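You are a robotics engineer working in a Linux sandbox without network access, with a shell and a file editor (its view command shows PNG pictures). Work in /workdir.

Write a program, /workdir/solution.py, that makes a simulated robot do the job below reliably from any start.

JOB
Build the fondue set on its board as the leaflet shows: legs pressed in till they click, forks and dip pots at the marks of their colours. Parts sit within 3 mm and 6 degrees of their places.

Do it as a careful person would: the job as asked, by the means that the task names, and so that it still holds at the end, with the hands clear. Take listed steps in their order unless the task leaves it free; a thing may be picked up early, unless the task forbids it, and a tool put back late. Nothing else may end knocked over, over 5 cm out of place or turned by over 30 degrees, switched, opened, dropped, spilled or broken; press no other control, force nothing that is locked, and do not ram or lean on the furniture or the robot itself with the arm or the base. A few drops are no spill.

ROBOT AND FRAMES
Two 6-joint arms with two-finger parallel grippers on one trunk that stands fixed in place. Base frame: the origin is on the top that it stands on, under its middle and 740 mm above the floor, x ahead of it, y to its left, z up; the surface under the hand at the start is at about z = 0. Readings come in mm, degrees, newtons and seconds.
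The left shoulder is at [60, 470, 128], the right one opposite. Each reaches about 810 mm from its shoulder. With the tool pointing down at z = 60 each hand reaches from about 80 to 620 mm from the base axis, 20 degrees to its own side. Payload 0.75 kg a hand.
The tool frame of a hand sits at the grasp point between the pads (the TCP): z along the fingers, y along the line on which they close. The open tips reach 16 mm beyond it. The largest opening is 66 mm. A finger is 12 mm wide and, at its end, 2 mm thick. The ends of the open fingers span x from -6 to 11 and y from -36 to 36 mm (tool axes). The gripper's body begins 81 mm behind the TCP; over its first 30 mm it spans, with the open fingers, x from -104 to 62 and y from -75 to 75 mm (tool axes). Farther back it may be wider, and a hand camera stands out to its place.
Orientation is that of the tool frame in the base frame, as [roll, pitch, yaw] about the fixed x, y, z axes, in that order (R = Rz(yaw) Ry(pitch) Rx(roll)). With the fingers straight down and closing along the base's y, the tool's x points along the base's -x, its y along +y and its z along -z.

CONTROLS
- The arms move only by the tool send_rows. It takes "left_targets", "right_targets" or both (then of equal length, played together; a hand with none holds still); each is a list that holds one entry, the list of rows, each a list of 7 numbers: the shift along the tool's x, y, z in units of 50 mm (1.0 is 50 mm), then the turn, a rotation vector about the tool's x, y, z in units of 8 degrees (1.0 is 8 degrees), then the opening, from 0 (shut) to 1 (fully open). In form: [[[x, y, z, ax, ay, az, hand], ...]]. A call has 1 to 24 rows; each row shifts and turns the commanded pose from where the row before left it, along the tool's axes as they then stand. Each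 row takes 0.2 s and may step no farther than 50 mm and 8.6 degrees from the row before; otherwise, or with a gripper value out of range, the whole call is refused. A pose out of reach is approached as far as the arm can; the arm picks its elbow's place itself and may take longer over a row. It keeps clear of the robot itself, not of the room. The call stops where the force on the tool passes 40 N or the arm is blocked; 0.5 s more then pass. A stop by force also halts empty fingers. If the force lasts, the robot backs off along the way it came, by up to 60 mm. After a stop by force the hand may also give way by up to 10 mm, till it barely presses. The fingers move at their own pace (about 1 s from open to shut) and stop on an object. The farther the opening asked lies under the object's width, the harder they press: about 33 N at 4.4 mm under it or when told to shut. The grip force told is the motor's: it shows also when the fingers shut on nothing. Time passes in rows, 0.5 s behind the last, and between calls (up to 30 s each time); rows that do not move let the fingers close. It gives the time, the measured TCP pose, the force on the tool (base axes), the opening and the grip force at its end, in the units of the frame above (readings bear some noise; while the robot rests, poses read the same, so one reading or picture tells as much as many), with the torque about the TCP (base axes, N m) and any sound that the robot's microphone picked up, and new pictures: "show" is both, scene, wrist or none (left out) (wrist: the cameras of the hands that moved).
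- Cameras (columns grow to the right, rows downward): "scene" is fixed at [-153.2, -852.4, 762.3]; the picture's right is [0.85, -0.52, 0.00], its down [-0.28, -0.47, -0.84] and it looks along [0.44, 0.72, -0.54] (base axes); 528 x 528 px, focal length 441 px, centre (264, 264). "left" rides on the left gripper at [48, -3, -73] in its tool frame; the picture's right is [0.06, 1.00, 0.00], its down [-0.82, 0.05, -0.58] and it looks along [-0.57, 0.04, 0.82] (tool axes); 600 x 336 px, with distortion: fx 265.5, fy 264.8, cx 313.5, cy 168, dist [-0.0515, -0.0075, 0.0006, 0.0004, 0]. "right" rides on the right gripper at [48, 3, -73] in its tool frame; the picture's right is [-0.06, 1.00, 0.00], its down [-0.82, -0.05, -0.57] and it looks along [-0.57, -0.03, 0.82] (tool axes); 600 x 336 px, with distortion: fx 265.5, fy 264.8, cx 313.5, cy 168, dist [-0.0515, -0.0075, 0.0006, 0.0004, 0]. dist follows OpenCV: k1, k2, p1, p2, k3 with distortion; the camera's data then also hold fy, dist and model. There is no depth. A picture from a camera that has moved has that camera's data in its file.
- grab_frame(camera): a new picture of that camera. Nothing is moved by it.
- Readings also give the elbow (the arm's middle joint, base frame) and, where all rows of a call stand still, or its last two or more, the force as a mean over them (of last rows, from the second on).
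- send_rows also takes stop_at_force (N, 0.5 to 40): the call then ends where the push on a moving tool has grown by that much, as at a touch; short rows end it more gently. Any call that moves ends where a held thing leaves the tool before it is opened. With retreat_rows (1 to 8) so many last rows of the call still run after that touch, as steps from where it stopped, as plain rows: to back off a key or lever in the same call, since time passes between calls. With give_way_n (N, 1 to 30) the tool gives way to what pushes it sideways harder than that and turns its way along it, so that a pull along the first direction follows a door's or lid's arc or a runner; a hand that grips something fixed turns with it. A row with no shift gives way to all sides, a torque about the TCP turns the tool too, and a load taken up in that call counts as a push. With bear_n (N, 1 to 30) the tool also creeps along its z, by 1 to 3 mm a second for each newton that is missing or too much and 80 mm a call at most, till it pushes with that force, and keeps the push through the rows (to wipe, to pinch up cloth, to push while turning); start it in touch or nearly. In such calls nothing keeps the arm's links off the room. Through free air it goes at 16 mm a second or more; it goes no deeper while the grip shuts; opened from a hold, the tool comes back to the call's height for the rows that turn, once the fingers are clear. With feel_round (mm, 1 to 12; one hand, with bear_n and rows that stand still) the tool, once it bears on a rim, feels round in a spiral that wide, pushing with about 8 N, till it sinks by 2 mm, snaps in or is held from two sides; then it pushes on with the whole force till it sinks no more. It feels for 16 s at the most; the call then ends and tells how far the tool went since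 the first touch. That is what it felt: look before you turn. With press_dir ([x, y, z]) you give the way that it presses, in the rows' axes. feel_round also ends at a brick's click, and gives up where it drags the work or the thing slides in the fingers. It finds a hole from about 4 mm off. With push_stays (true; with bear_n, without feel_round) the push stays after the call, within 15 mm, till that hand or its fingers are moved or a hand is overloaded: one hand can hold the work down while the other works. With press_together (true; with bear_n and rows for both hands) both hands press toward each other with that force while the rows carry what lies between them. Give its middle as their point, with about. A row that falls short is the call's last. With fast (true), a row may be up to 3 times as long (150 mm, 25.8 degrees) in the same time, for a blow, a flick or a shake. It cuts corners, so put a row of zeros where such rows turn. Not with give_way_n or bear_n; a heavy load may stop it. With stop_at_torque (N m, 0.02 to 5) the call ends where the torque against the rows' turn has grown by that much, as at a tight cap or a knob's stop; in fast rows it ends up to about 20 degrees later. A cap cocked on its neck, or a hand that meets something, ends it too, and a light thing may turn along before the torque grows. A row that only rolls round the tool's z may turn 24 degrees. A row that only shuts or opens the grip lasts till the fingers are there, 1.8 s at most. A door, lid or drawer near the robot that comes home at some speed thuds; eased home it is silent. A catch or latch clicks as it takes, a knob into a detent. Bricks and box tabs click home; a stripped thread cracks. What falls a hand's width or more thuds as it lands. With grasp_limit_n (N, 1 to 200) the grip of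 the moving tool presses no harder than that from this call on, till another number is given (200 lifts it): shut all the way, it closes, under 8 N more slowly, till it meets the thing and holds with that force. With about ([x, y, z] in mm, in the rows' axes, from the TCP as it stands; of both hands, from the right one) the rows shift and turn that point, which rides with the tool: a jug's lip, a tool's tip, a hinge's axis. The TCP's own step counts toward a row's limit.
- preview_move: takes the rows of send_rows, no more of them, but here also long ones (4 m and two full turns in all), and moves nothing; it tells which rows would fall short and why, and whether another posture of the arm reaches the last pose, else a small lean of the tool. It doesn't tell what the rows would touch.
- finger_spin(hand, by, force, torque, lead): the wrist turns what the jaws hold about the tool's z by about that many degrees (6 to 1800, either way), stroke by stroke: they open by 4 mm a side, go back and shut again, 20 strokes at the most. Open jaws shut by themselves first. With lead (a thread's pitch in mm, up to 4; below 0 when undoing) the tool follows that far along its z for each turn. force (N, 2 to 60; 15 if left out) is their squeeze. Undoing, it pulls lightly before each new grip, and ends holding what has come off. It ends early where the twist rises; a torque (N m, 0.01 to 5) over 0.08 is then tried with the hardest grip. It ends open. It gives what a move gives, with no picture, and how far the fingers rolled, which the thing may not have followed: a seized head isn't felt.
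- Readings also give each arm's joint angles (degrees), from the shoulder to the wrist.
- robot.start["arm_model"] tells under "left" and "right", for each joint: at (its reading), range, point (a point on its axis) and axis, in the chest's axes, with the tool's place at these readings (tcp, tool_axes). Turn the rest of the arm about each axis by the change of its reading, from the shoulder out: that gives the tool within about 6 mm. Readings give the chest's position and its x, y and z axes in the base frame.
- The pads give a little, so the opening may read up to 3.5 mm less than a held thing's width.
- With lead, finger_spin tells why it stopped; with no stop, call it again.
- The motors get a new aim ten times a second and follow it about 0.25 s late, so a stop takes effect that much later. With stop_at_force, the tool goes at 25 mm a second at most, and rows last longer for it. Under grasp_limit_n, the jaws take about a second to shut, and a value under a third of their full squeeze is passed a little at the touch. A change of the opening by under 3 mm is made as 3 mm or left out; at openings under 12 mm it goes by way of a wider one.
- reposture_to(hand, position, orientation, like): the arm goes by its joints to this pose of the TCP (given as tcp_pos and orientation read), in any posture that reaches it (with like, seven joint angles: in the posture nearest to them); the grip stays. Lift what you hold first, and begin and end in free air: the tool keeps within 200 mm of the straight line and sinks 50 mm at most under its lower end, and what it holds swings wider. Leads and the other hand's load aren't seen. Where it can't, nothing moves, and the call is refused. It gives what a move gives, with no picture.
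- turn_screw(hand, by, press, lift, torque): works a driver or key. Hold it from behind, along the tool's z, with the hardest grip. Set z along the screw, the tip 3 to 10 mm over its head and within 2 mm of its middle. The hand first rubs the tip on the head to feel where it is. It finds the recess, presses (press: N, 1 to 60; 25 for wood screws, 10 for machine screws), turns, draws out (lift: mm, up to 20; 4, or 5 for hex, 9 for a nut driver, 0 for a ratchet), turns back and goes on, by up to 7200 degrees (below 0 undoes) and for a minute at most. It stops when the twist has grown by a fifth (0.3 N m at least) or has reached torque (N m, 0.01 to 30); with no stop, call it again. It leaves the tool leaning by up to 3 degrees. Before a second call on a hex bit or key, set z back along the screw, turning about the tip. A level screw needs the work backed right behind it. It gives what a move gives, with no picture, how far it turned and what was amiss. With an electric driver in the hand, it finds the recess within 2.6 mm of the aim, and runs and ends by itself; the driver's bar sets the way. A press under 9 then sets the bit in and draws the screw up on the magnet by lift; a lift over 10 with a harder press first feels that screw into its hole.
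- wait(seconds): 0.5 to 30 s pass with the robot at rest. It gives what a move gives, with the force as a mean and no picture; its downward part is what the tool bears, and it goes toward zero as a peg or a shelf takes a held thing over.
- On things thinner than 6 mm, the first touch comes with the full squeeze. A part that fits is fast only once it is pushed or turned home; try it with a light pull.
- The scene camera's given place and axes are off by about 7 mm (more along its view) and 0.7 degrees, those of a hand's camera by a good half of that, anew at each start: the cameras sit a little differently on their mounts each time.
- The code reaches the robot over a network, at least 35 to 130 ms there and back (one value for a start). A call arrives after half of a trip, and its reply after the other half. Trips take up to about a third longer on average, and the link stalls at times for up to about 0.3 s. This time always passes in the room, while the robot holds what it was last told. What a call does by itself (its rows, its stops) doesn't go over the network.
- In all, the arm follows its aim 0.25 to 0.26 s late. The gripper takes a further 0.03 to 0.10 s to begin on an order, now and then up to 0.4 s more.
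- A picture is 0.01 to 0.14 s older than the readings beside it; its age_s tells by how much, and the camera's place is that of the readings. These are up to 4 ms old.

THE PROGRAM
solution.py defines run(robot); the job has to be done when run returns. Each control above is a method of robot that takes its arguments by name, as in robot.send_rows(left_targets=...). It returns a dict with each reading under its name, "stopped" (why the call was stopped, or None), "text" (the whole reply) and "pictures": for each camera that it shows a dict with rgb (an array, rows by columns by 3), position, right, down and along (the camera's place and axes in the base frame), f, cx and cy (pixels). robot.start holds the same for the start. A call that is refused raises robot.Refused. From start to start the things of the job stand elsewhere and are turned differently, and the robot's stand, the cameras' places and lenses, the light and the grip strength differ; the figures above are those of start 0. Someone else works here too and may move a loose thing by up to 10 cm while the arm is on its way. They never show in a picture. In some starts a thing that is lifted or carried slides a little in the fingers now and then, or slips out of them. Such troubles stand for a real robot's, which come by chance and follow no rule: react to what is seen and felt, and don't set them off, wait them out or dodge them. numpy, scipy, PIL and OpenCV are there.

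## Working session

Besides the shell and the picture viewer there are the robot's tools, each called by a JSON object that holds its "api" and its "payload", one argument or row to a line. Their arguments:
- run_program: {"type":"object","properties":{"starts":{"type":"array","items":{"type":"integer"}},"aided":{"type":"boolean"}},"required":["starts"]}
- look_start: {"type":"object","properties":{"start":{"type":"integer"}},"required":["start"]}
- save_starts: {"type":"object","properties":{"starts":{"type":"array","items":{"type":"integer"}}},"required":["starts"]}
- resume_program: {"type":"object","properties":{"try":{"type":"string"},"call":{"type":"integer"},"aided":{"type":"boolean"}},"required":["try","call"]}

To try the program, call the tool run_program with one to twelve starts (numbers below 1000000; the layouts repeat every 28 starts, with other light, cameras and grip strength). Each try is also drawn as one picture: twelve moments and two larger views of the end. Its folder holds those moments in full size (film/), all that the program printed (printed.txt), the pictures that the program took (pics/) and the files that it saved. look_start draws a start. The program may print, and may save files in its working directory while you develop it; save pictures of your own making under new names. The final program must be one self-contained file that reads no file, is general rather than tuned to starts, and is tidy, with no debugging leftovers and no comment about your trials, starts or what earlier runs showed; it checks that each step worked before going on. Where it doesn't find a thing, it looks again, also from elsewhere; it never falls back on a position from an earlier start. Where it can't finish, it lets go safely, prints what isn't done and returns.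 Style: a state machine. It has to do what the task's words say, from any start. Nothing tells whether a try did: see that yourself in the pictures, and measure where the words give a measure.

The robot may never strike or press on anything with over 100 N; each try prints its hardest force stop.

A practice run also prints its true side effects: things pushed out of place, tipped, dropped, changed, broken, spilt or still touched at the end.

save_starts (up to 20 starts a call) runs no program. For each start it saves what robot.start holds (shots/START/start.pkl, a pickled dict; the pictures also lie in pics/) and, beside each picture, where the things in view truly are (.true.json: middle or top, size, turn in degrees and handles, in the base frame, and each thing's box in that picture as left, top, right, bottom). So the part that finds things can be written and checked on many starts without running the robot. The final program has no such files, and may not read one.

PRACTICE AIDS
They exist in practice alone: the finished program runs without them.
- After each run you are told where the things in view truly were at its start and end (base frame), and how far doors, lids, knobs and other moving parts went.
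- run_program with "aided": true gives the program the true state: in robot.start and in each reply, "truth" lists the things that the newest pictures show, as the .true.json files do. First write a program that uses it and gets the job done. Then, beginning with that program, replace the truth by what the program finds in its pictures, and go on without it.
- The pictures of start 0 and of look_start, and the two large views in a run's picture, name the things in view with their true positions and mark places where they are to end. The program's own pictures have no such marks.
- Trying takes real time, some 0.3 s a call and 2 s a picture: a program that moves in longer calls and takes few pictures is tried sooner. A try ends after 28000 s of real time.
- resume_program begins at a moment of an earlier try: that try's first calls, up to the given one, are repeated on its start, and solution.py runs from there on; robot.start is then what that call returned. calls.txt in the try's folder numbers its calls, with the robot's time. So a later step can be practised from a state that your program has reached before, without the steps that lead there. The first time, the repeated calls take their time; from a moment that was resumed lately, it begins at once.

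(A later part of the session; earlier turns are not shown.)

{"api": "run_program", "payload": {
  "starts": [0,21,26]
}}

```text
start 0: the program ran to its end; ended at 5 s after 5 calls; force stops 0; side effects: none; picture: runs/007_start0/film.png
truly, at the start (base frame, mm): red fondue fork middle [304.0, 581.0, 106.0], turned -70.0 degrees; yellow fondue fork middle [338.0, 636.0, 106.0], turned -70.0 degrees; green fondue fork middle [351.0, 598.0, 106.0], turned -70.0 degrees; blue fondue fork middle [244.0, 602.0, 106.0], turned -70.0 degrees; white fondue fork middle [257.0, 564.0, 106.0], turned -70.0 degrees; purple fondue fork middle [291.0, 619.0, 106.0], turned -70.0 degrees; trivet ring middle [233.0, 382.0, 21.0], turned -90.0 degrees; spirit burner middle [73.0, 134.0, 18.0], turned 108.0 degrees; brass snuffer middle [454.0, 390.0, 12.0], turned -90.0 degrees; fondue pot middle [259.0, -430.0, 32.0], turned 173.0 degrees; fondue pot lid middle [588.0, -366.0, 20.0], turned 120.0 degrees; green dip pot middle [457.0, -236.0, 19.0], turned -179.0 degrees; yellow dip pot middle [67.0, -268.0, 19.0], turned 101.0 degrees; blue dip pot middle [340.0, -208.0, 19.0], turned -62.0 degrees; burner stand leg middle [263.0, 519.0, 53.0], turned -70.0 degrees; burner stand leg middle [319.0, 540.0, 53.0], turned -70.0 degrees
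truly, at the end (base frame, mm): red fondue fork middle [304.0, 581.0, 106.0], turned -70.0 degrees; yellow fondue fork middle [338.0, 636.0, 106.0], turned -70.0 degrees; green fondue fork middle [351.0, 598.0, 106.0], turned -70.0 degrees; blue fondue fork middle [244.0, 602.0, 106.0], turned -70.0 degrees; white fondue fork middle [257.0, 564.0, 106.0], turned -70.0 degrees; purple fondue fork middle [291.0, 619.0, 106.0], turned -70.0 degrees; trivet ring middle [233.0, 382.0, 21.0], turned -90.0 degrees; spirit burner middle [73.0, 134.0, 18.0], turned 108.0 degrees; brass snuffer middle [454.0, 390.0, 12.0], turned -90.0 degrees; fondue pot middle [259.0, -430.0, 32.0], turned 173.0 degrees; fondue pot lid middle [588.0, -366.0, 20.0], turned 120.0 degrees; green dip pot middle [457.0, -236.0, 19.0], turned -179.0 degrees; yellow dip pot middle [67.0, -268.0, 19.0], turned 101.0 degrees; blue dip pot middle [340.0, -208.0, 19.0], turned -62.0 degrees; burner stand leg middle [263.0, 519.0, 53.0], turned -70.0 degrees; burner stand leg middle [319.0, 540.0, 53.0], turned -70.0 degrees
                             ~~~~~~~~~~^^^^^^^^
  File "solution.py", line 1332, in experiment
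    job.run()
    ~~~~~~~^^
  File "solution.py", line 1204, in run
    state = getattr(self, state.name.lower())()
  File "solution.py", line 1217, in calibrate
    calibration = Calibration(arm)
  File "solution.py", line 801, in __init__
    view = arm.look()
  File "solution.py", line 754, in look
    self.read(self.robot.grab_frame(camera=self.side))
    ~~~~~~~~~^^^^^^^^^^^^^^^^^^^^^^^^^^^^^^^^^^^^^^^^^
  File "solution.py", line 636, in read
    q = rad(np.delete(self.reading("joint angles"), 2)) * ((-1, 1, 1, -1, 1, -1) if self.side == "left" else 1)
                      ~~~~~~~~~~~~^^^^^^^^^^^^^^^^
  File "solution.py", line 643, in reading
    return np.array(self.reply[f"{self.side}_{name}"], float)
                    ~~~~~~~~~~^^^^^^^^^^^^^^^^^^^^^^^
KeyError: 'left_joint angles'

start 21: the program ran to its end; ended at 9 s after 5 calls; force stops 0; side effects: none; picture: runs/007_start21/film.png
truly, at the start (base frame, mm): red fondue fork middle [372.0, 311.0, 106.0], turned -72.0 degrees; yellow fondue fork middle [408.0, 364.0, 106.0], turned -72.0 degrees; green fondue fork middle [420.0, 326.0, 106.0], turned -72.0 degrees; blue fondue fork middle [313.0, 334.0, 106.0], turned -72.0 degrees; white fondue fork middle [325.0, 296.0, 106.0], turned -72.0 degrees; purple fondue fork middle [360.0, 349.0, 106.0], turned -72.0 degrees; trivet ring middle [250.0, 109.0, 21.0], turned -102.0 degrees; spirit burner middle [525.0, 124.0, 18.0], turned -171.0 degrees; brass snuffer middle [385.0, 121.0, 12.0], turned -87.0 degrees; fondue pot middle [164.0, -649.0, 32.0], turned 165.0 degrees; fondue pot lid middle [626.0, -585.0, 20.0], turned -26.0 degrees; green dip pot middle [416.0, -541.0, 19.0], turned 102.0 degrees; yellow dip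 pot middle [223.0, -484.0, 19.0], turned -66.0 degrees; blue dip pot middle [320.0, -469.0, 19.0], turned -75.0 degrees; burner stand leg middle [328.0, 251.0, 53.0], turned -72.0 degrees; burner stand leg middle [386.0, 269.0, 53.0], turned -72.0 degrees
truly, at the end (base frame, mm): red fondue fork middle [372.0, 311.0, 106.0], turned -72.0 degrees; yellow fondue fork middle [408.0, 364.0, 106.0], turned -72.0 degrees; blue fondue fork middle [313.0, 334.0, 106.0], turned -72.0 degrees; white fondue fork middle [325.0, 296.0, 106.0], turned -72.0 degrees; purple fondue fork middle [360.0, 349.0, 106.0], turned -72.0 degrees; trivet ring middle [250.0, 109.0, 21.0], turned -102.0 degrees; spirit burner middle [525.0, 124.0, 18.0], turned -171.0 degrees; brass snuffer middle [385.0, 121.0, 12.0], turned -87.0 degrees; fondue pot middle [164.0, -649.0, 32.0], turned 165.0 degrees; fondue pot lid middle [626.0, -585.0, 20.0], turned -26.0 degrees; green dip pot middle [416.0, -541.0, 19.0], turned 102.0 degrees; yellow dip pot middle [223.0, -484.0, 19.0], turned -66.0 degrees; blue dip pot middle [320.0, -469.0, 19.0], turned -75.0 degrees; burner stand leg middle [328.0, 251.0, 53.0], turned -72.0 degrees; burner stand leg middle [443.0, 287.0, 53.0], turned -72.0 degrees; fork drying rack middle [372.0, 313.0, 64.0], turned -72.0 degrees
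                             ~~~~~~~~~~^^^^^^^^
  File "solution.py", line 1332, in experiment
    job.run()
    ~~~~~~~^^
  File "solution.py", line 1204, in run
    state = getattr(self, state.name.lower())()
  File "solution.py", line 1217, in calibrate
    calibration = Calibration(arm)
  File "solution.py", line 801, in __init__
    view = arm.look()
  File "solution.py", line 754, in look
    self.read(self.robot.grab_frame(camera=self.side))
    ~~~~~~~~~^^^^^^^^^^^^^^^^^^^^^^^^^^^^^^^^^^^^^^^^^
  File "solution.py", line 636, in read
    q = rad(np.delete(self.reading("joint angles"), 2)) * ((-1, 1, 1, -1, 1, -1) if self.side == "left" else 1)
                      ~~~~~~~~~~~~^^^^^^^^^^^^^^^^
  File "solution.py", line 643, in reading
    return np.array(self.reply[f"{self.side}_{name}"], float)
                    ~~~~~~~~~~^^^^^^^^^^^^^^^^^^^^^^^
KeyError: 'left_joint angles'

start 26: the program ran to its end; ended at 6 s after 5 calls; force stops 0; side effects: none; picture: runs/007_start26/film.png
truly, at the start (base frame, mm): red fondue fork middle [215.0, 653.0, 106.0], turned -106.0 degrees; yellow fondue fork middle [274.0, 677.0, 106.0], turned -106.0 degrees; green fondue fork middle [263.0, 639.0, 106.0], turned -106.0 degrees; blue fondue fork middle [178.0, 706.0, 106.0], turned -106.0 degrees; white fondue fork middle [167.0, 667.0, 106.0], turned -106.0 degrees; purple fondue fork middle [226.0, 692.0, 106.0], turned -106.0 degrees; trivet ring middle [324.0, 452.0, 21.0], turned -82.0 degrees; spirit burner middle [521.0, 149.0, 18.0], turned 0.0 degrees; brass snuffer middle [532.0, 473.0, 12.0], turned 83.0 degrees; fondue pot middle [290.0, -271.0, 32.0], turned -136.0 degrees; fondue pot lid middle [521.0, -322.0, 20.0], turned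 -68.0 degrees; green dip pot middle [540.0, -81.0, 19.0], turned 149.0 degrees; yellow dip pot middle [131.0, -97.0, 19.0], turned -90.0 degrees; blue dip pot middle [367.0, -98.0, 19.0], turned -81.0 degrees; burner stand leg middle [145.0, 628.0, 53.0], turned -106.0 degrees; burner stand leg middle [202.0, 611.0, 53.0], turned -106.0 degrees
truly, at the end (base frame, mm): red fondue fork middle [215.0, 653.0, 106.0], turned -106.0 degrees; yellow fondue fork middle [274.0, 677.0, 106.0], turned -106.0 degrees; green fondue fork middle [263.0, 639.0, 106.0], turned -106.0 degrees; blue fondue fork middle [178.0, 706.0, 106.0], turned -106.0 degrees; white fondue fork middle [167.0, 667.0, 106.0], turned -106.0 degrees; purple fondue fork middle [226.0, 692.0, 106.0], turned -106.0 degrees; trivet ring middle [324.0, 452.0, 21.0], turned -82.0 degrees; spirit burner middle [521.0, 149.0, 18.0], turned 0.0 degrees; brass snuffer middle [532.0, 473.0, 12.0], turned 83.0 degrees; fondue pot middle [290.0, -271.0, 32.0], turned -136.0 degrees; fondue pot lid middle [521.0, -322.0, 20.0], turned -68.0 degrees; green dip pot middle [540.0, -81.0, 19.0], turned 149.0 degrees; yellow dip pot middle [131.0, -97.0, 19.0], turned -90.0 degrees; blue dip pot middle [367.0, -98.0, 19.0], turned -81.0 degrees; burner stand leg middle [145.0, 628.0, 53.0], turned -106.0 degrees; burner stand leg middle [202.0, 611.0, 53.0], turned -106.0 degrees
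                             ~~~~~~~~~~^^^^^^^^
  File "solution.py", line 1332, in experiment
    job.run()
    ~~~~~~~^^
  File "solution.py", line 1204, in run
    state = getattr(self, state.name.lower())()
  File "solution.py", line 1217, in calibrate
    calibration = Calibration(arm)
  File "solution.py", line 801, in __init__
    view = arm.look()
  File "solution.py", line 754, in look
    self.read(self.robot.grab_frame(camera=self.side))
    ~~~~~~~~~^^^^^^^^^^^^^^^^^^^^^^^^^^^^^^^^^^^^^^^^^
  File "solution.py", line 636, in read
    q = rad(np.delete(self.reading("joint angles"), 2)) * ((-1, 1, 1, -1, 1, -1) if self.side == "left" else 1)
                      ~~~~~~~~~~~~^^^^^^^^^^^^^^^^
  File "solution.py", line 643, in reading
    return np.array(self.reply[f"{self.side}_{name}"], float)
                    ~~~~~~~~~~^^^^^^^^^^^^^^^^^^^^^^^
KeyError: 'left_joint angles'
```

```bash
cd /workdir; ls; wc -l src/*.py dev/*.py; cat src/10_geom.py src/40_arm.py
```

```text
dev
pics
runs
shots
solution.py
src
start0
tmp
  128 src/10_geom.py
  254 src/20_vision.py
  220 src/30_models.py
  267 src/40_arm.py
  198 src/50_plan.py
  116 src/60_scene.py
   75 src/70_job.py
   38 dev/base.py
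   14 dev/build.py
   32 dev/e2.py
   52 dev/e3.py
   34 dev/kin.py
   31 dev/lib.py
   14 dev/mont.py
   71 dev/trace.py
   52 dev/v0.py
   10 dev/x1.py
 1606 total
"""Builds the fondue set on its board, in the order of the leaflet.

All planning is done in the board's frame: the origin lies on the table under the
middle of the burner's recess, x points to the far side, y to the fork bridge, z up.
Each arm is calibrated against the marks on the board with its own hand camera.
Lengths are in mm; angles are in radians unless a name or a call says degrees.
"""
from dataclasses import dataclass, field, replace
from enum import Enum, auto
from itertools import combinations, product

import cv2
import numpy as np
from scipy.optimize import least_squares
from scipy.spatial.transform import Rotation

rad, deg, norm = np.radians, np.degrees, np.linalg.norm
EX, EY, EZ = np.eye(3)


# ---------------------------------------------------------------- poses

def turn(vector):
    return cv2.Rodrigues(np.asarray(vector, float))[0]


def turn_vector(matrix):
    return Rotation.from_matrix(matrix).as_rotvec()


def pose(position=(0, 0, 0), axes=None):
    out = np.eye(4)
    out[:3, 3] = position
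    if axes is not None:
        out[:3, :3] = axes
    return out


def upright(x, y, z=0.0, yaw=0.0):
    return pose((x, y, z), turn(yaw * EZ))


def inverse(frame):
    return pose(-frame[:3, :3].T @ frame[:3, 3], frame[:3, :3].T)


def apply(frame, points):
    return np.asarray(points, float) @ frame[:3, :3].T + frame[:3, 3]


def nudged(frame, twist):
    """The frame shifted by twist[:3] and turned about its own origin by twist[3:]."""
    return pose(frame[:3, 3] + twist[:3], turn(twist[3:]) @ frame[:3, :3])


def shifted(frame, shift):
    return pose(frame[:3, 3] + shift, frame[:3, :3])


def twist_between(start, end):
    return np.r_[end[:3, 3] - start[:3, 3], turn_vector(end[:3, :3] @ start[:3, :3].T)]


def spread(*sigmas):
    """Covariance of a twist from three lengths and three angles in degrees."""
    return np.diag(np.r_[sigmas[:3], rad(sigmas[3:])] ** 2)


def wrap(angle):
    return (angle + np.pi) % (2 * np.pi) - np.pi


def yaw_of(frame):
    return np.arctan2(frame[1, 0], frame[0, 0])


def tilt_of(frame):
    return np.arccos(np.clip(frame[2, 2], -1, 1))


def polar(angle, radius=1.0):
    angle = np.asarray(angle, float)
    return radius * np.stack([np.cos(angle), np.sin(angle), 0 * angle], -1)


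def tool_axes(heading, lean=0.0):
    """Fingers down, the camera facing `heading`, the tips swung forward by `lean`."""
    return turn(heading * EZ) @ turn((np.pi - lean) * EY)


# ---------------------------------------------------------------- arm kinematics

UPPER_ARM, FOREARM, HAND = np.array([59.55, 0.0, 300.0]), 300.0, 199.7
JOINT_LOW = rad([-170, -100, 21, -120, 15, -168])
JOINT_HIGH = rad([170, 67, 170, 120, 122, 168])


def forward(q):
    """Tool pose in the shoulder's frame and its Jacobian."""
    waist = turn(q[0] * EZ)
    upper = waist @ turn(q[1] * EY)
    fore = upper @ turn(q[2] * EY)
    rolled = fore @ turn(q[3] * EZ)
    hand = rolled @ turn(q[4] * EY) @ turn(q[5] * EZ)
    elbow = upper @ UPPER_ARM
    wrist = elbow + FOREARM * fore[:, 2]
    tcp = wrist + HAND * hand[:, 2]
    axes = np.array([EZ, waist[:, 1], waist[:, 1], fore[:, 2], rolled[:, 1], hand[:, 2]])
    levers = tcp - np.array([0 * elbow, 0 * elbow, elbow, wrist, wrist, wrist])
    return pose(tcp, hand), np.vstack([np.cross(axes, levers).T, axes.T])


def backward(tool):
    """Elbow-up joint angles for a tool pose in the shoulder's frame, stretched if too far."""
    wrist = tool[:3, 3] - HAND * tool[:3, 2]
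    upper, kink = norm(UPPER_ARM), np.arctan2(UPPER_ARM[0], UPPER_ARM[2])
    bend = np.arccos(np.clip((wrist @ wrist - upper ** 2 - FOREARM ** 2) / (2 * upper * FOREARM), -1, 1))
    waist = np.arctan2(wrist[1], wrist[0])
    shoulder = (np.arctan2(np.hypot(*wrist[:2]), wrist[2]) - kink
                - np.arctan2(FOREARM * np.sin(bend), upper + FOREARM * np.cos(bend)))
    rest = (turn(waist * EZ) @ turn((shoulder + bend + kink) * EY)).T @ tool[:3, :3]
    return np.array([waist, shoulder, bend + kink, np.arctan2(rest[1, 2], rest[0, 2]),
                     np.arccos(np.clip(rest[2, 2], -1, 1)), np.arctan2(rest[2, 1], -rest[2, 0])])


def within_limits(q):
    return bool((q > JOINT_LOW).all() and (q < JOINT_HIGH).all())



# ---------------------------------------------------------------- one arm

JOINT_NOISE = rad([0.04, 0.04, 0.04, 0.08, 0.08, 0.08])
JOINT_DRIFT = rad([0.12, 0.12, 0.12, 0.3, 0.3, 0.3])
LEAST_STEP = rad(0.07)
JOINT_SETS = [list(joints) for count in range(1, 7) for joints in combinations(range(6), count)]


class Halted(Exception):
    """A move didn't run to its end."""


class Arm:
    """Moves by joint angles, making up for friction, and knows where its tool truly is."""

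    def __init__(self, robot, side):
        self.robot, self.side = robot, side
        self.shoulder = pose(np.add(robot.start["chest position"], (60, 470 if side == "left" else -470, 0)))
        self.base = shifted(self.shoulder, -300 * EX)
        self.offsets, self.drift = np.zeros((2, 6))
        self.doubt = np.diag(JOINT_DRIFT ** 2)
        self.read(robot.start)
        self.aim, self.looked_from = self.q.copy(), self.q.copy()
        self.way, self.extra_lag = np.ones(6, int), np.zeros((2, 6))
        self.opening, self.gains = FULL_GAP, np.ones(3)
        picture = robot.start["pictures"][side]
        axes = Rotation.from_matrix(np.column_stack([picture[key] for key in ("right", "down", "along")]))
        self.mount = inverse(self.shoulder @ forward(self.q)[0]) @ pose(picture["position"], axes.as_matrix())

    def read(self, reply):
        self.reply = reply
        q = rad(np.delete(self.reading("joint angles"), 2)) * ((-1, 1, 1, -1, 1, -1) if self.side == "left" else 1)
        tool, jacobian = forward(q)
        miss = self.reading("tcp_pos") - (self.shoulder @ tool)[:3, 3]
        self.q = q + np.linalg.lstsq(jacobian[:3], miss, rcond=0.05)[0]
        self.gap = float(self.reading("finger_gap"))

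    def reading(self, name):
        return np.array(self.reply[f"{self.side}_{name}"], float)

    def tool_at(self, q):
        return self.base @ forward(q + self.offsets + self.drift)[0]

    @property
    def tool(self):
        return self.tool_at(self.q)

    def joints_for(self, tool):
        return backward(inverse(self.base) @ tool) - self.offsets - self.drift

    def jacobian(self, point=(0, 0, 0)):
        """In the board's axes, for a point that rides with the tool."""
        jacobian = np.kron(np.eye(2), self.base[:3, :3]) @ forward(self.q + self.offsets + self.drift)[1]
        jacobian[:3] += np.cross(jacobian[3:].T, self.tool[:3, :3] @ point).T
        return jacobian

    def lag(self, q):
        """How far the aim has to lie beyond q for each joint to get there in its present way."""
        reach = UPPER_ARM[0] * np.cos(q[1]) + UPPER_ARM[2] * np.sin(q[1]) + FOREARM * np.sin(q[1] + q[2])
        usual = rad([[-0.13, -0.005 * max(reach, 150), -0.7, -0.23, -0.2, -0.25], [0.13, 0, 0, 0.23, 0.2, 0.25]])
        return (usual + self.extra_lag)[self.way, np.arange(6)]

    def send(self, rows, **options):
        """Plays rows of shift (mm), turn (radians) and the present opening."""
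        for first in range(0, len(rows), 24):
            scaled = [[*(row[:3] / 50).tolist(), *(deg(row[3:]) / 8).tolist(), self.opening / FULL_GAP]
                      for row in rows[first:first + 24]]
            self.read(self.robot.send_rows(**{f"{self.side}_targets": [scaled]}, **options))
            trace("send", self, rows=len(scaled), options=options)  #D
            if self.reply["stopped"] and not options:
                reason = self.reply["stopped"]
                self.retake_aim()
                raise Halted(reason)

    def retake_aim(self):
        """Puts the commanded pose where the arm is, so that it is known again."""
        position, orientation = self.reading("tcp_pos"), self.reading("orientation")
        self.read(self.robot.reposture_to(hand=self.side, position=position.tolist(), orientation=orientation.tolist(),
                                          like=self.reading("joint angles").tolist()))
        axes = Rotation.from_euler("xyz", orientation, degrees=True).as_matrix()
        self.aim = backward(inverse(self.shoulder) @ pose(position, axes))
        trace("retake", self)  #D

    def follow(self, path, free=True):
        """Runs through joint angles, one row each. What is missed in free air is made up next time."""
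        at, moved, rows = self.q.copy(), np.zeros(6, bool), []
        for goal in path:
            moving = abs(goal - at) > LEAST_STEP
            self.way[moving] = (goal > at)[moving]
            at[moving] = goal[moving]
            moved |= moving
            aim = np.where(moving, goal + self.lag(goal), self.aim)
            rows += rows_between(self.aim, aim)
            self.aim = aim
        self.send(rows + [np.zeros(6)])
        trace("follow", self, at=at, moved=moved, free=free)  #D
        if free:
            missed = np.clip(at - self.q, -0.03, 0.03) * moved
            self.extra_lag += missed * np.where(self.way == [[0], [1]], 1, 0.5)
            self.extra_lag = np.clip(self.extra_lag, -0.06, 0.06)

    def sweep(self, corners):
        """Runs smoothly through joint angles that may lie far apart."""
        dense = np.vstack([np.linspace(a, b, 12, endpoint=False) for a, b in zip([self.q, *corners], corners)]
                          + [corners[-1]])
        tools = [forward(q)[0] for q in dense]
        steps = [twist_between(a, b) for a, b in zip(tools, tools[1:])]
        rows = np.cumsum([0] + [max(norm(step[:3]) / 32, deg(norm(step[3:])) / 6, deg(abs(change).max()) / 7, 1e-6)
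                                for step, change in zip(steps, np.diff(dense, axis=0))])
        count = int(rows[-1]) + 4
        pace = np.minimum(np.minimum(np.arange(1, count + 1), np.arange(count, 0, -1)), 4)
        marks = np.cumsum(pace) / pace.sum() * rows[-1]
        self.follow(np.column_stack([np.interp(marks, rows, angles) for angles in dense.T]))

    def straight(self, goal, step=8.0, free=True):
        """Moves the tool along a line, `step` mm a row."""
        start = self.tool
        twist = twist_between(start, goal)
        count = int(max(norm(twist[:3]) / step, deg(norm(twist[3:])) / 3)) + 1
        shares = [min(0.3 / max(norm(twist[:3]), 1e-6), 0.5 / count), *np.arange(1, count + 1) / count]
        self.follow([self.joints_for(nudged(start, share * twist)) for share in shares], free)

    def settle(self, goal, point, tolerance=0.6, tries=7):
        """Brings a point of the tool to its place, using only the joints that are worth waking."""
        weights = np.array([1, 1, 0.4, 45, 45, 45])
        for _ in range(tries):
            miss = weights * twist_between(self.tool @ pose(point), goal @ pose(point))
            if norm(miss) < tolerance:
                break
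            slopes = weights[:, None] * self.jacobian(point)
            least, best = miss @ miss, None
            for joints in JOINT_SETS:
                step = np.zeros(6)
                step[joints] = np.linalg.lstsq(slopes[:, joints], miss, rcond=None)[0]
                scatter = np.where((step > 0) == self.way, rad(0.04), rad([0.07, 0.25, 0.12, 0.1, 0.1, 0.1]))
                cost = norm(miss - slopes @ step) ** 2 + norm((slopes * scatter)[:, joints]) ** 2
                if cost < least and abs(step[joints]).min() > LEAST_STEP:
                    least, best = cost, step
            if best is None:
                break
            self.follow([self.q + best])
        trace("settled", self, miss=twist_between(self.tool @ pose(point), goal @ pose(point)), tries=_)  #D

    def grip(self, opening):
        if opening != self.opening:
            self.opening = float(opening)
            self.send([np.zeros(6)] * 3)

    def look(self):
        self.read(self.robot.grab_frame(camera=self.side))
        view = View(self.reply["pictures"][self.side], self.tool @ self.mount, self.gains)
        self.gains = view.gains
        view.hidden = view.cover([apply(self.tool, finger) for finger in finger_points(self.gap)], 2)
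        trace("look", self, view=view)  #D
        return view

    def correct(self, view, solids):
        """Takes up what the board, if it is in view, tells about the joints' present errors."""
        kept = np.exp(-norm(self.q - self.looked_from) / 0.7)
        self.drift, self.looked_from = kept * self.drift, self.q.copy()
        self.doubt = kept ** 2 * self.doubt + np.diag((1 - kept ** 2) * JOINT_DRIFT ** 2 + JOINT_NOISE ** 2)
        view.eye, jacobian, tool = self.tool @ self.mount, self.jacobian(), self.tool
        prior = jacobian @ self.doubt @ jacobian.T + spread(0.1, 0.1, 0.1, 0.02, 0.02, 0.02)
        fit = fit_outline(board_sights(view, solids), pose(), prior, tool[:3, 3], (6, 4, 2.5, 2))
        trace("correct", self, view=view, fit=fit, tool=tool)  #D
        if fit.matched > 15 and fit.share > 0.45:
            gain = self.doubt @ jacobian.T @ np.linalg.inv(prior)
            self.drift += gain @ twist_between(tool, inverse(fit.frame) @ tool)
            self.doubt -= gain @ (prior - fit.covariance) @ gain.T
            view.eye = self.tool @ self.mount


def rows_between(start, end):
    """Rows that take the commanded pose from one set of joint angles to the next."""
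    before, after = forward(start)[0], forward(end)[0]
    step = twist_between(pose(), inverse(before) @ after)
    if norm(step[:3]) < 48 and norm(step[3:]) < rad(8.4):
        return [step]
    return rows_between(start, (start + end) / 2) + rows_between((start + end) / 2, end)


def board_sights(view, solids):
    """The board's and the bridge's edges, each with a mask of what may stand before them."""
    solids = [solid for solid in solids if solid is not BOARD[0]]
    above = [solid for solid in solids if solid.top > BRIDGE_TOP + 1]
    return [(view, view.cover([solid.surface(20) for solid in some]), edges)
            for some, edges in ((solids, BOARD_EDGES), (above, BRIDGE_EDGES))]


# ---------------------------------------------------------------- calibration

class Calibration:
    """Finds an arm's place, its joints' offsets and its camera's seat from pictures of the board."""

    def __init__(self, arm):
        self.arm, self.shots, self.sightings = arm, [], []
        view = arm.look()
        tool = arm.tool
        fit = fit_outline([(view, 0 * view.hidden, finger_edges(arm.gap))], tool, spread(5, 5, 5, 0.3, 0.3, 0.3),
                          view.eye[:3, 3], (32, 24, 16, 10, 6, 3, 2))
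        self.mount_doubt = np.full(3, 4.0)
        if fit.share > 0.5:
            arm.mount, self.mount_doubt = inverse(fit.frame) @ view.eye, np.full(3, 1.0)
        trace("fingers", arm, view=view, fit=fit)  #D
        self.first_base, self.first_mount, self.unknowns = arm.base, arm.mount, np.zeros(17)

    def model(self, unknowns):
        return (nudged(self.first_base, unknowns[:6]), np.r_[0, unknowns[6:11]],
                nudged(self.first_mount, unknowns[11:]))

    def eye(self, unknowns, q):
        base, offsets, mount = self.model(unknowns)
        return base @ forward(q + offsets)[0] @ mount

    def add(self):
        """Takes a picture and uses it if it shows the board. Tells whether it did."""
        view = self.arm.look()
        self.shots.append((self.arm.q, view))
        places = places_around((0, 0), 56 if self.sightings else (120, 320), 4, rad(np.arange(-12, 13, 3)))
        guesses = [pose()] * bool(self.sightings)
        for signs in (BRIDGE_SIGNS, DIP_MARK_SIGNS):
            guesses += [frame for score, frame in best_places(signs, [(view, view.hidden)], places) if score > 0.3]
        found = self.sight(self.arm.q, view, guesses, (16, 12, 9, 6, 4, 2.5, 2))
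        if found:
            self.solve()
        return found

    def sight(self, q, view, guesses, windows):
        eye, fits = view.eye, []
        for guess in guesses:
            view.eye = inverse(guess) @ eye
            fit = fit_outline(board_sights(view, BOARD), pose(), spread(15, 15, 15, 4, 4, 4), view.eye[:3, 3], windows)
            fits.append((fit, inverse(fit.frame) @ view.eye))
        fit, view.eye = max(fits, key=lambda entry: entry[0].matched, default=(None, eye))
        trace("sight", self.arm, view=view, fit=fit)  #D
        if fit is None or fit.matched < 100 or fit.share < 0.6:
            return False
        self.sightings.append((q, view.eye, fit.covariance))
        return True

    def solve(self):
        whitening = []
        for q, eye, covariance in self.sightings:
            slopes = np.column_stack([twist_between(self.eye(self.unknowns, q), self.eye(self.unknowns, q + change))
                                      for change in np.diag(JOINT_NOISE)])
            whitening.append(np.linalg.inv(np.linalg.cholesky(2 * covariance + slopes @ slopes.T)))
        doubts = np.r_[1e3, 1e3, 2, rad([0.4, 0.4, 8, 0.3, 0.3, 4, 4, 4]), self.mount_doubt, rad([0.4, 0.4, 0.4])]

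        def misses(unknowns):
            return np.concatenate([unknowns / doubts] + [weights @ twist_between(self.eye(unknowns, q), eye)
                                                         for weights, (q, eye, _) in zip(whitening, self.sightings)])
        self.unknowns = least_squares(misses, self.unknowns, x_scale=np.minimum(doubts, 10), loss="soft_l1", f_scale=2).x
        self.arm.base, self.arm.offsets, self.arm.mount = self.model(self.unknowns)
        trace("calib", self.arm, x=self.unknowns, res=misses(self.unknowns))  #D

    def finish(self):
        """Measures all pictures anew from the model so far, and gives them with their final poses."""
        self.sightings = []
        for q, view in self.shots:
            view.eye = self.eye(self.unknowns, q)
            self.sight(q, view, [pose()], (6, 4, 2.5, 2))
        self.solve()
        for q, view in self.shots:
            view.eye = self.eye(self.unknowns, q)
        return [view for _, view in self.shots]
```

```bash
cd /workdir; cat src/20_vision.py
```

```text
# ---------------------------------------------------------------- pictures

TABLE_RGB = np.array([112.0, 128.0, 142.0])

# A pixel has a tone where every row (r, g, b, constant) gives more than zero.
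TONES = {
    "table": [(-1.09, 0, 1, 0), (1.55, 0, -1, 0), (-.47, 1, -.47, 0), (.55, -1, .55, 0), (0, 1, 0, -70)],
    "red": [(1, -1.7, 0, -5), (0, 1, -.62, 6), (0, -.62, 1, 14)],
    "yellow": [(0, 1, -2, -5), (-.62, 1, 0, 0), (1, -1, 0, 0)],
    "green": [(-1.25, 1, 0, -6), (0, 1, -1.15, -6)],
    "blue": [(0, -1.3, 1, -5), (-1.05, 1, 0, 0)],
    "purple": [(0, -1.3, 1, -5), (1, -1.05, 0, -3)],
    "white": [(0, 0, 1, -125), (-.78, 0, 1, 0), (1, 0, -1, 4)],
    "cream": [(0, 0, 1, -60), (-.58, 0, 1, 0), (1, 0, -1, 0)],
    "brass": [(0, 1, -2.2, 0), (-.52, 1, 0, 0), (1, -1.1, 0, -10)],
    "black": [(0, -1, 0, 120), (-.72, 0, 1, 3), (1, 0, -.93, 2), (.58, -1, .58, 3)],
    "wood": [(1, -1.15, 0, 0), (-.58, 1, 0, 0), (0, 1, -1.2, 0), (0, -.42, 1, 0)],
}

# The mix of r, g and b that falls off outwards across an edge; None takes any change.
CONTRASTS = {
    "red": (.7, -.7, -.2), "yellow": (0, .6, -.8), "green": (-.7, .7, 0), "blue": (-.7, 0, .7),
    "purple": (0, -.8, .6), "white": (0, 0, 1), "dark": (-.6, -.6, -.3), "warm": (.7, 0, -.7),
    "brass": (.3, .3, -.9),
}


class View:
    """One picture, balanced on the table's colour, with the pose of its camera."""

    def __init__(self, picture, eye, gains):
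        self.eye = eye
        self.focal = np.array([picture["f"], picture.get("fy", picture["f"])])
        self.centre = np.array([picture["cx"], picture["cy"]])
        self.lens = picture.get("dist", np.zeros(5))
        rgb = cv2.GaussianBlur(np.asarray(picture["rgb"], np.float32), (0, 0), 0.7)
        self.gains = balance(rgb, gains)
        self.rgb = rgb * self.gains.astype(np.float32)
        self.hidden = np.zeros(rgb.shape[:2], np.uint8)
        self.tones = {}

    def project(self, points):
        local = (np.asarray(points, float) - self.eye[:3, 3]) @ self.eye[:3, :3]
        depth = np.maximum(local[..., 2], 1e-3)
        x, y = np.clip(local[..., 0] / depth, -50, 50), np.clip(local[..., 1] / depth, -50, 50)
        r2 = np.minimum(x * x + y * y, 2.5)
        k1, k2, p1, p2, k3 = self.lens
        scale = 1 + r2 * (k1 + r2 * (k2 + r2 * k3)) + 2 * (p1 * y + p2 * x) * (r2 < 2.5)
        return np.stack([x * scale + p2 * r2, y * scale + p1 * r2], -1) * self.focal + self.centre

    def depth(self, points):
        return (np.asarray(points, float) - self.eye[:3, 3]) @ self.eye[:3, 2]

    def tone(self, name):
        if name not in self.tones:
            rows = np.array(TONES[name], np.float32)
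            plain = ((self.rgb @ rows[:, :3].T + rows[:, 3]).min(-1) > 0).astype(np.uint8)
            self.tones[name] = cv2.dilate(plain, np.ones((3, 3), np.uint8))
        return self.tones[name]

    def cover(self, hulls, margin=3):
        """A mask of the pixels that lie behind the fingers or in any of the convex hulls."""
        mask = np.zeros_like(self.hidden)
        for hull in hulls:
            ahead = hull[self.depth(hull) > 10]
            if len(ahead) > 2:
                cv2.fillConvexPoly(mask, cv2.convexHull(self.project(ahead).round().astype(np.int32)), 1)
        return cv2.dilate(mask, np.ones((2 * margin + 1,) * 2, np.uint8)) | self.hidden


def sample(image, pixels, outside=0):
    pixels = pixels.astype(np.float32)
    return cv2.remap(image, pixels[..., 0], pixels[..., 1], cv2.INTER_LINEAR, borderValue=outside)


def balance(rgb, gains):
    """Channel gains that give the table its usual colour; the old ones if too little of it shows."""
    red, green, blue = np.moveaxis(rgb[::3, ::3], -1, 0) + 1
    table = ((blue > 1.08 * red) & (blue < 1.65 * red) & (green > 55)
             & (abs(green / np.sqrt(red * blue) - 1.02) < 0.06))
    if table.mean() < 0.08:
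        return gains
    return TABLE_RGB / np.median(rgb[::3, ::3][table], 0)


# ---------------------------------------------------------------- fitting outlines to pictures

@dataclass
class Edge:
    """A piece of outline. `shape` gives its points, tangents and outward directions for an eye."""
    shape: object
    contrast: str = None
    frame: np.ndarray = field(default_factory=pose)

    def trace(self, eye):
        points, along, out = self.shape(apply(inverse(self.frame), eye))
        return apply(self.frame, points), along @ self.frame[:3, :3].T, out @ self.frame[:3, :3].T


def rim(radius, z, contrast=None, side=0, hollow=False):
    """A level circle; `side` keeps only its arc that is far from (+1) or near to (-1) the eye."""
    out = polar(np.linspace(0, 2 * np.pi, int(np.clip(2 * radius, 16, 72)), endpoint=False))
    points = z * EZ + radius * out

    def shape(eye):
        rays = points - eye
        keep = side * (rays * out).sum(1) >= 0.05 * abs(side) * norm(rays, axis=1)
        return points[keep], np.cross(EZ, out)[keep], (-out if hollow else out)[keep]
    return Edge(shape, contrast)


def flanks(r0, z0, r1, z1, contrast=None):
    """The two straight outlines of an upright cone."""
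    share = np.linspace(0, 1, int(np.clip((z1 - z0) / 2.5, 3, 20)))

    def shape(eye):
        cosine = (r0 + (eye[2] - z0) * (r1 - r0) / (z1 - z0)) / max(norm(eye[:2]), 1e-6)
        if abs(cosine) > 0.9:
            return np.zeros((3, 0, 3))
        out = np.repeat(polar(np.arctan2(eye[1], eye[0]) + np.arccos(cosine) * np.array([1, -1])), len(share), 0)
        along = (r1 - r0) * out + (z1 - z0) * EZ
        return z0 * EZ + r0 * out + np.tile(share, 2)[:, None] * along, along / (z1 - z0), out
    return Edge(shape, contrast)


def border(start, end, out, contrast=None):
    """A straight edge; `out` points away from the face that it bounds."""
    along = np.subtract(end, start)
    points = np.linspace(start, end, int(np.clip(norm(along) / 4, 6, 24)))
    return Edge(lambda eye: (points, 0 * points + along / norm(along), 0 * points + out), contrast)


def carried(items, frame):
    """Copies of edges or solids, taken along by a frame."""
    return [replace(item, frame=frame @ item.frame) for item in items]


@dataclass
class Fit:
    frame: np.ndarray
    covariance: np.ndarray
    matched: int
    share: float


def find_edges(view, mask, edges, frame, window):
    """Looks across the expected outline. Gives the model points that the picture should show,
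    their normals in the picture, the pixels found and whether each was found at all."""
    traces = [edge.trace(apply(inverse(frame), view.eye[:3, 3])) for edge in edges]
    points, along, out = (np.vstack([trace[k] for trace in traces]) for k in range(3))
    if not len(points):
        return points, np.zeros((0, 2)), np.zeros((0, 2)), np.zeros(0, bool)
    mix = np.repeat([CONTRASTS.get(edge.contrast, (0, 0, 0)) for edge in edges], [len(t[0]) for t in traces], 0)
    pixels = view.project(apply(frame, points))
    tangent = view.project(apply(frame, points + 0.1 * along)) - pixels
    normal = tangent[:, ::-1] * (1, -1) / (norm(tangent, axis=1)[:, None] + 1e-9)
    normal *= np.sign(((view.project(apply(frame, points + 0.1 * out)) - pixels) * normal).sum(1))[:, None]
    steps = np.arange(-window - 1.5, window + 1.6, 0.5)
    grid = pixels[:, None] + normal[:, None] * steps[:, None]
    colours = sample(view.rgb, grid)
    change = colours[:, :-4] - colours[:, 4:]
    strength = np.where(mix.any(1)[:, None], (change * mix[:, None]).sum(-1), norm(change, axis=-1))
    blocked = sample(mask, grid, 1) > 0
    blocked = blocked[:, :-4] | blocked[:, 4:]
    before, middle, after = strength[:, :-2], strength[:, 1:-1], strength[:, 2:]
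    peaks = (middle > before) & (middle >= after) & (middle > 9) & ~blocked[:, 1:-1]
    offsets = steps[3:-3] + 0.25 * (before - after) / np.minimum(before - 2 * middle + after, -1e-6)
    best = np.where(peaks, np.sqrt(abs(middle)) / (1 + (offsets / window) ** 2), 0).argmax(1)
    rows = np.arange(len(points))
    shown = ~blocked[:, blocked.shape[1] // 2] & (view.depth(apply(frame, points)) > 30)
    found = pixels + normal * offsets[rows, best][:, None]
    return points[shown], normal[shown], found[shown], peaks[rows, best][shown]


def fit_outline(sights, guess, prior, pivot=None, windows=(9, 6, 4, 2.5, 2)):
    """The pose that best matches the (view, mask, edges) sights, given a Gaussian prior on its
    twist about the pivot."""
    pivot = pose(guess[:3, 3] if pivot is None else pivot)
    anchor, twist, weight = inverse(pivot) @ guess, np.zeros(6), np.linalg.inv(prior)
    for window in windows:
        seen = [(sight[0], *find_edges(*sight, nudged(pivot, twist) @ anchor, window)) for sight in sights]
        for _ in range(4):
            moved = nudged(pivot, twist)
            misses, slopes = [], []
            for view, points, normal, found, hit in seen:
                world = apply(moved @ anchor, points[hit])
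                across = ((view.project(world + np.vstack([0 * EX, 0.01 * np.eye(3)])[:, None]) - found[hit])
                          * normal[hit]).sum(-1)
                slope = (across[1:] - across[0]).T / 0.01
                misses.append(across[0])
                slopes.append(np.hstack([slope, np.cross(world - moved[:3, 3], slope)]))
            miss, slope = np.concatenate(misses), np.vstack(slopes)
            trust = 1 / (1 + (miss / (0.3 * window)) ** 2) ** 2 / max(0.25 * window, 0.7) ** 2
            information = weight + slope.T @ (slope * trust[:, None])
            twist = twist - np.linalg.solve(information, weight @ twist + slope.T @ (miss * trust))
    matched = int((abs(miss) < 1.2).sum())
    return Fit(nudged(pivot, twist) @ anchor, np.linalg.inv(information), matched,
               matched / max(sum(len(entry[1]) for entry in seen), 1))


# ---------------------------------------------------------------- searching by colours

@dataclass
class Sign:
    """Points of a thing that show a tone or, if it isn't `wanted`, don't."""
    points: np.ndarray
    tone: str
    wanted: bool = True


def circles(z, *radii, count=10):
    return np.vstack([z * EZ + polar(2 * np.pi * (np.arange(count) + k / 2) / count, radius)
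                      for k, radius in enumerate(radii)])


def places_around(centre, reach, step, yaws=(0,)):
    """Rows of x, y and yaw on a grid."""
    axes = [middle + np.arange(-half, half + step / 2, step) for middle, half in zip(centre, np.ones(2) * reach)]
    return np.stack(np.meshgrid(*axes, yaws), -1).reshape(-1, 3)


def agreement(sign, sights, places, z=0.0):
    """For each place, the share of the sign's visible points that look as they should."""
    cos, sin = np.cos(places[:, 2:]), np.sin(places[:, 2:])
    x, y, height = sign.points.T
    points = np.stack([places[:, :1] + cos * x - sin * y, places[:, 1:2] + sin * x + cos * y, 0 * cos + height + z], -1)
    right, shown = np.zeros((2, len(places)))
    for view, mask in sights:
        column, row = np.moveaxis(view.project(points).round().astype(int), -1, 0)
        visible = (column >= 0) & (column < mask.shape[1]) & (row >= 0) & (row < mask.shape[0])
        column, row = column * visible, row * visible
        weight = visible * (mask[row, column] == 0) * np.minimum(1, (350 / np.maximum(view.depth(points), 1)) ** 2)
        right += (weight * (view.tone(sign.tone)[row, column] == sign.wanted)).mean(1)
        shown += weight.mean(1)
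    return right / np.maximum(shown, 0.3)


def best_places(signs, sights, places, z=0.0, count=1, apart=30):
    """The (score, frame) pairs of the places where all signs hold best."""
    score = np.ones(len(places))
    for sign in signs:
        score *= 0.1 + 0.9 * agreement(sign, sights, places, z)
        keep = np.argsort(-score)[:max(3000, len(score) // 12)]
        score, places = score[keep], places[keep]
    found = []
    while len(places) and len(found) < count:
        near = norm(places[:, :2] - places[0, :2], axis=1) < apart
        peak = near & (score >= 0.9 * score[0]) & (abs(wrap(places[:, 2] - places[0, 2])) < 0.3)
        yaw = places[0, 2] + wrap(places[peak, 2] - places[0, 2]).mean()
        found.append((score[0] ** (1 / len(signs)), upright(*places[peak, :2].mean(0), z, yaw)))
        score, places = score[~near], places[~near]
    return found
```

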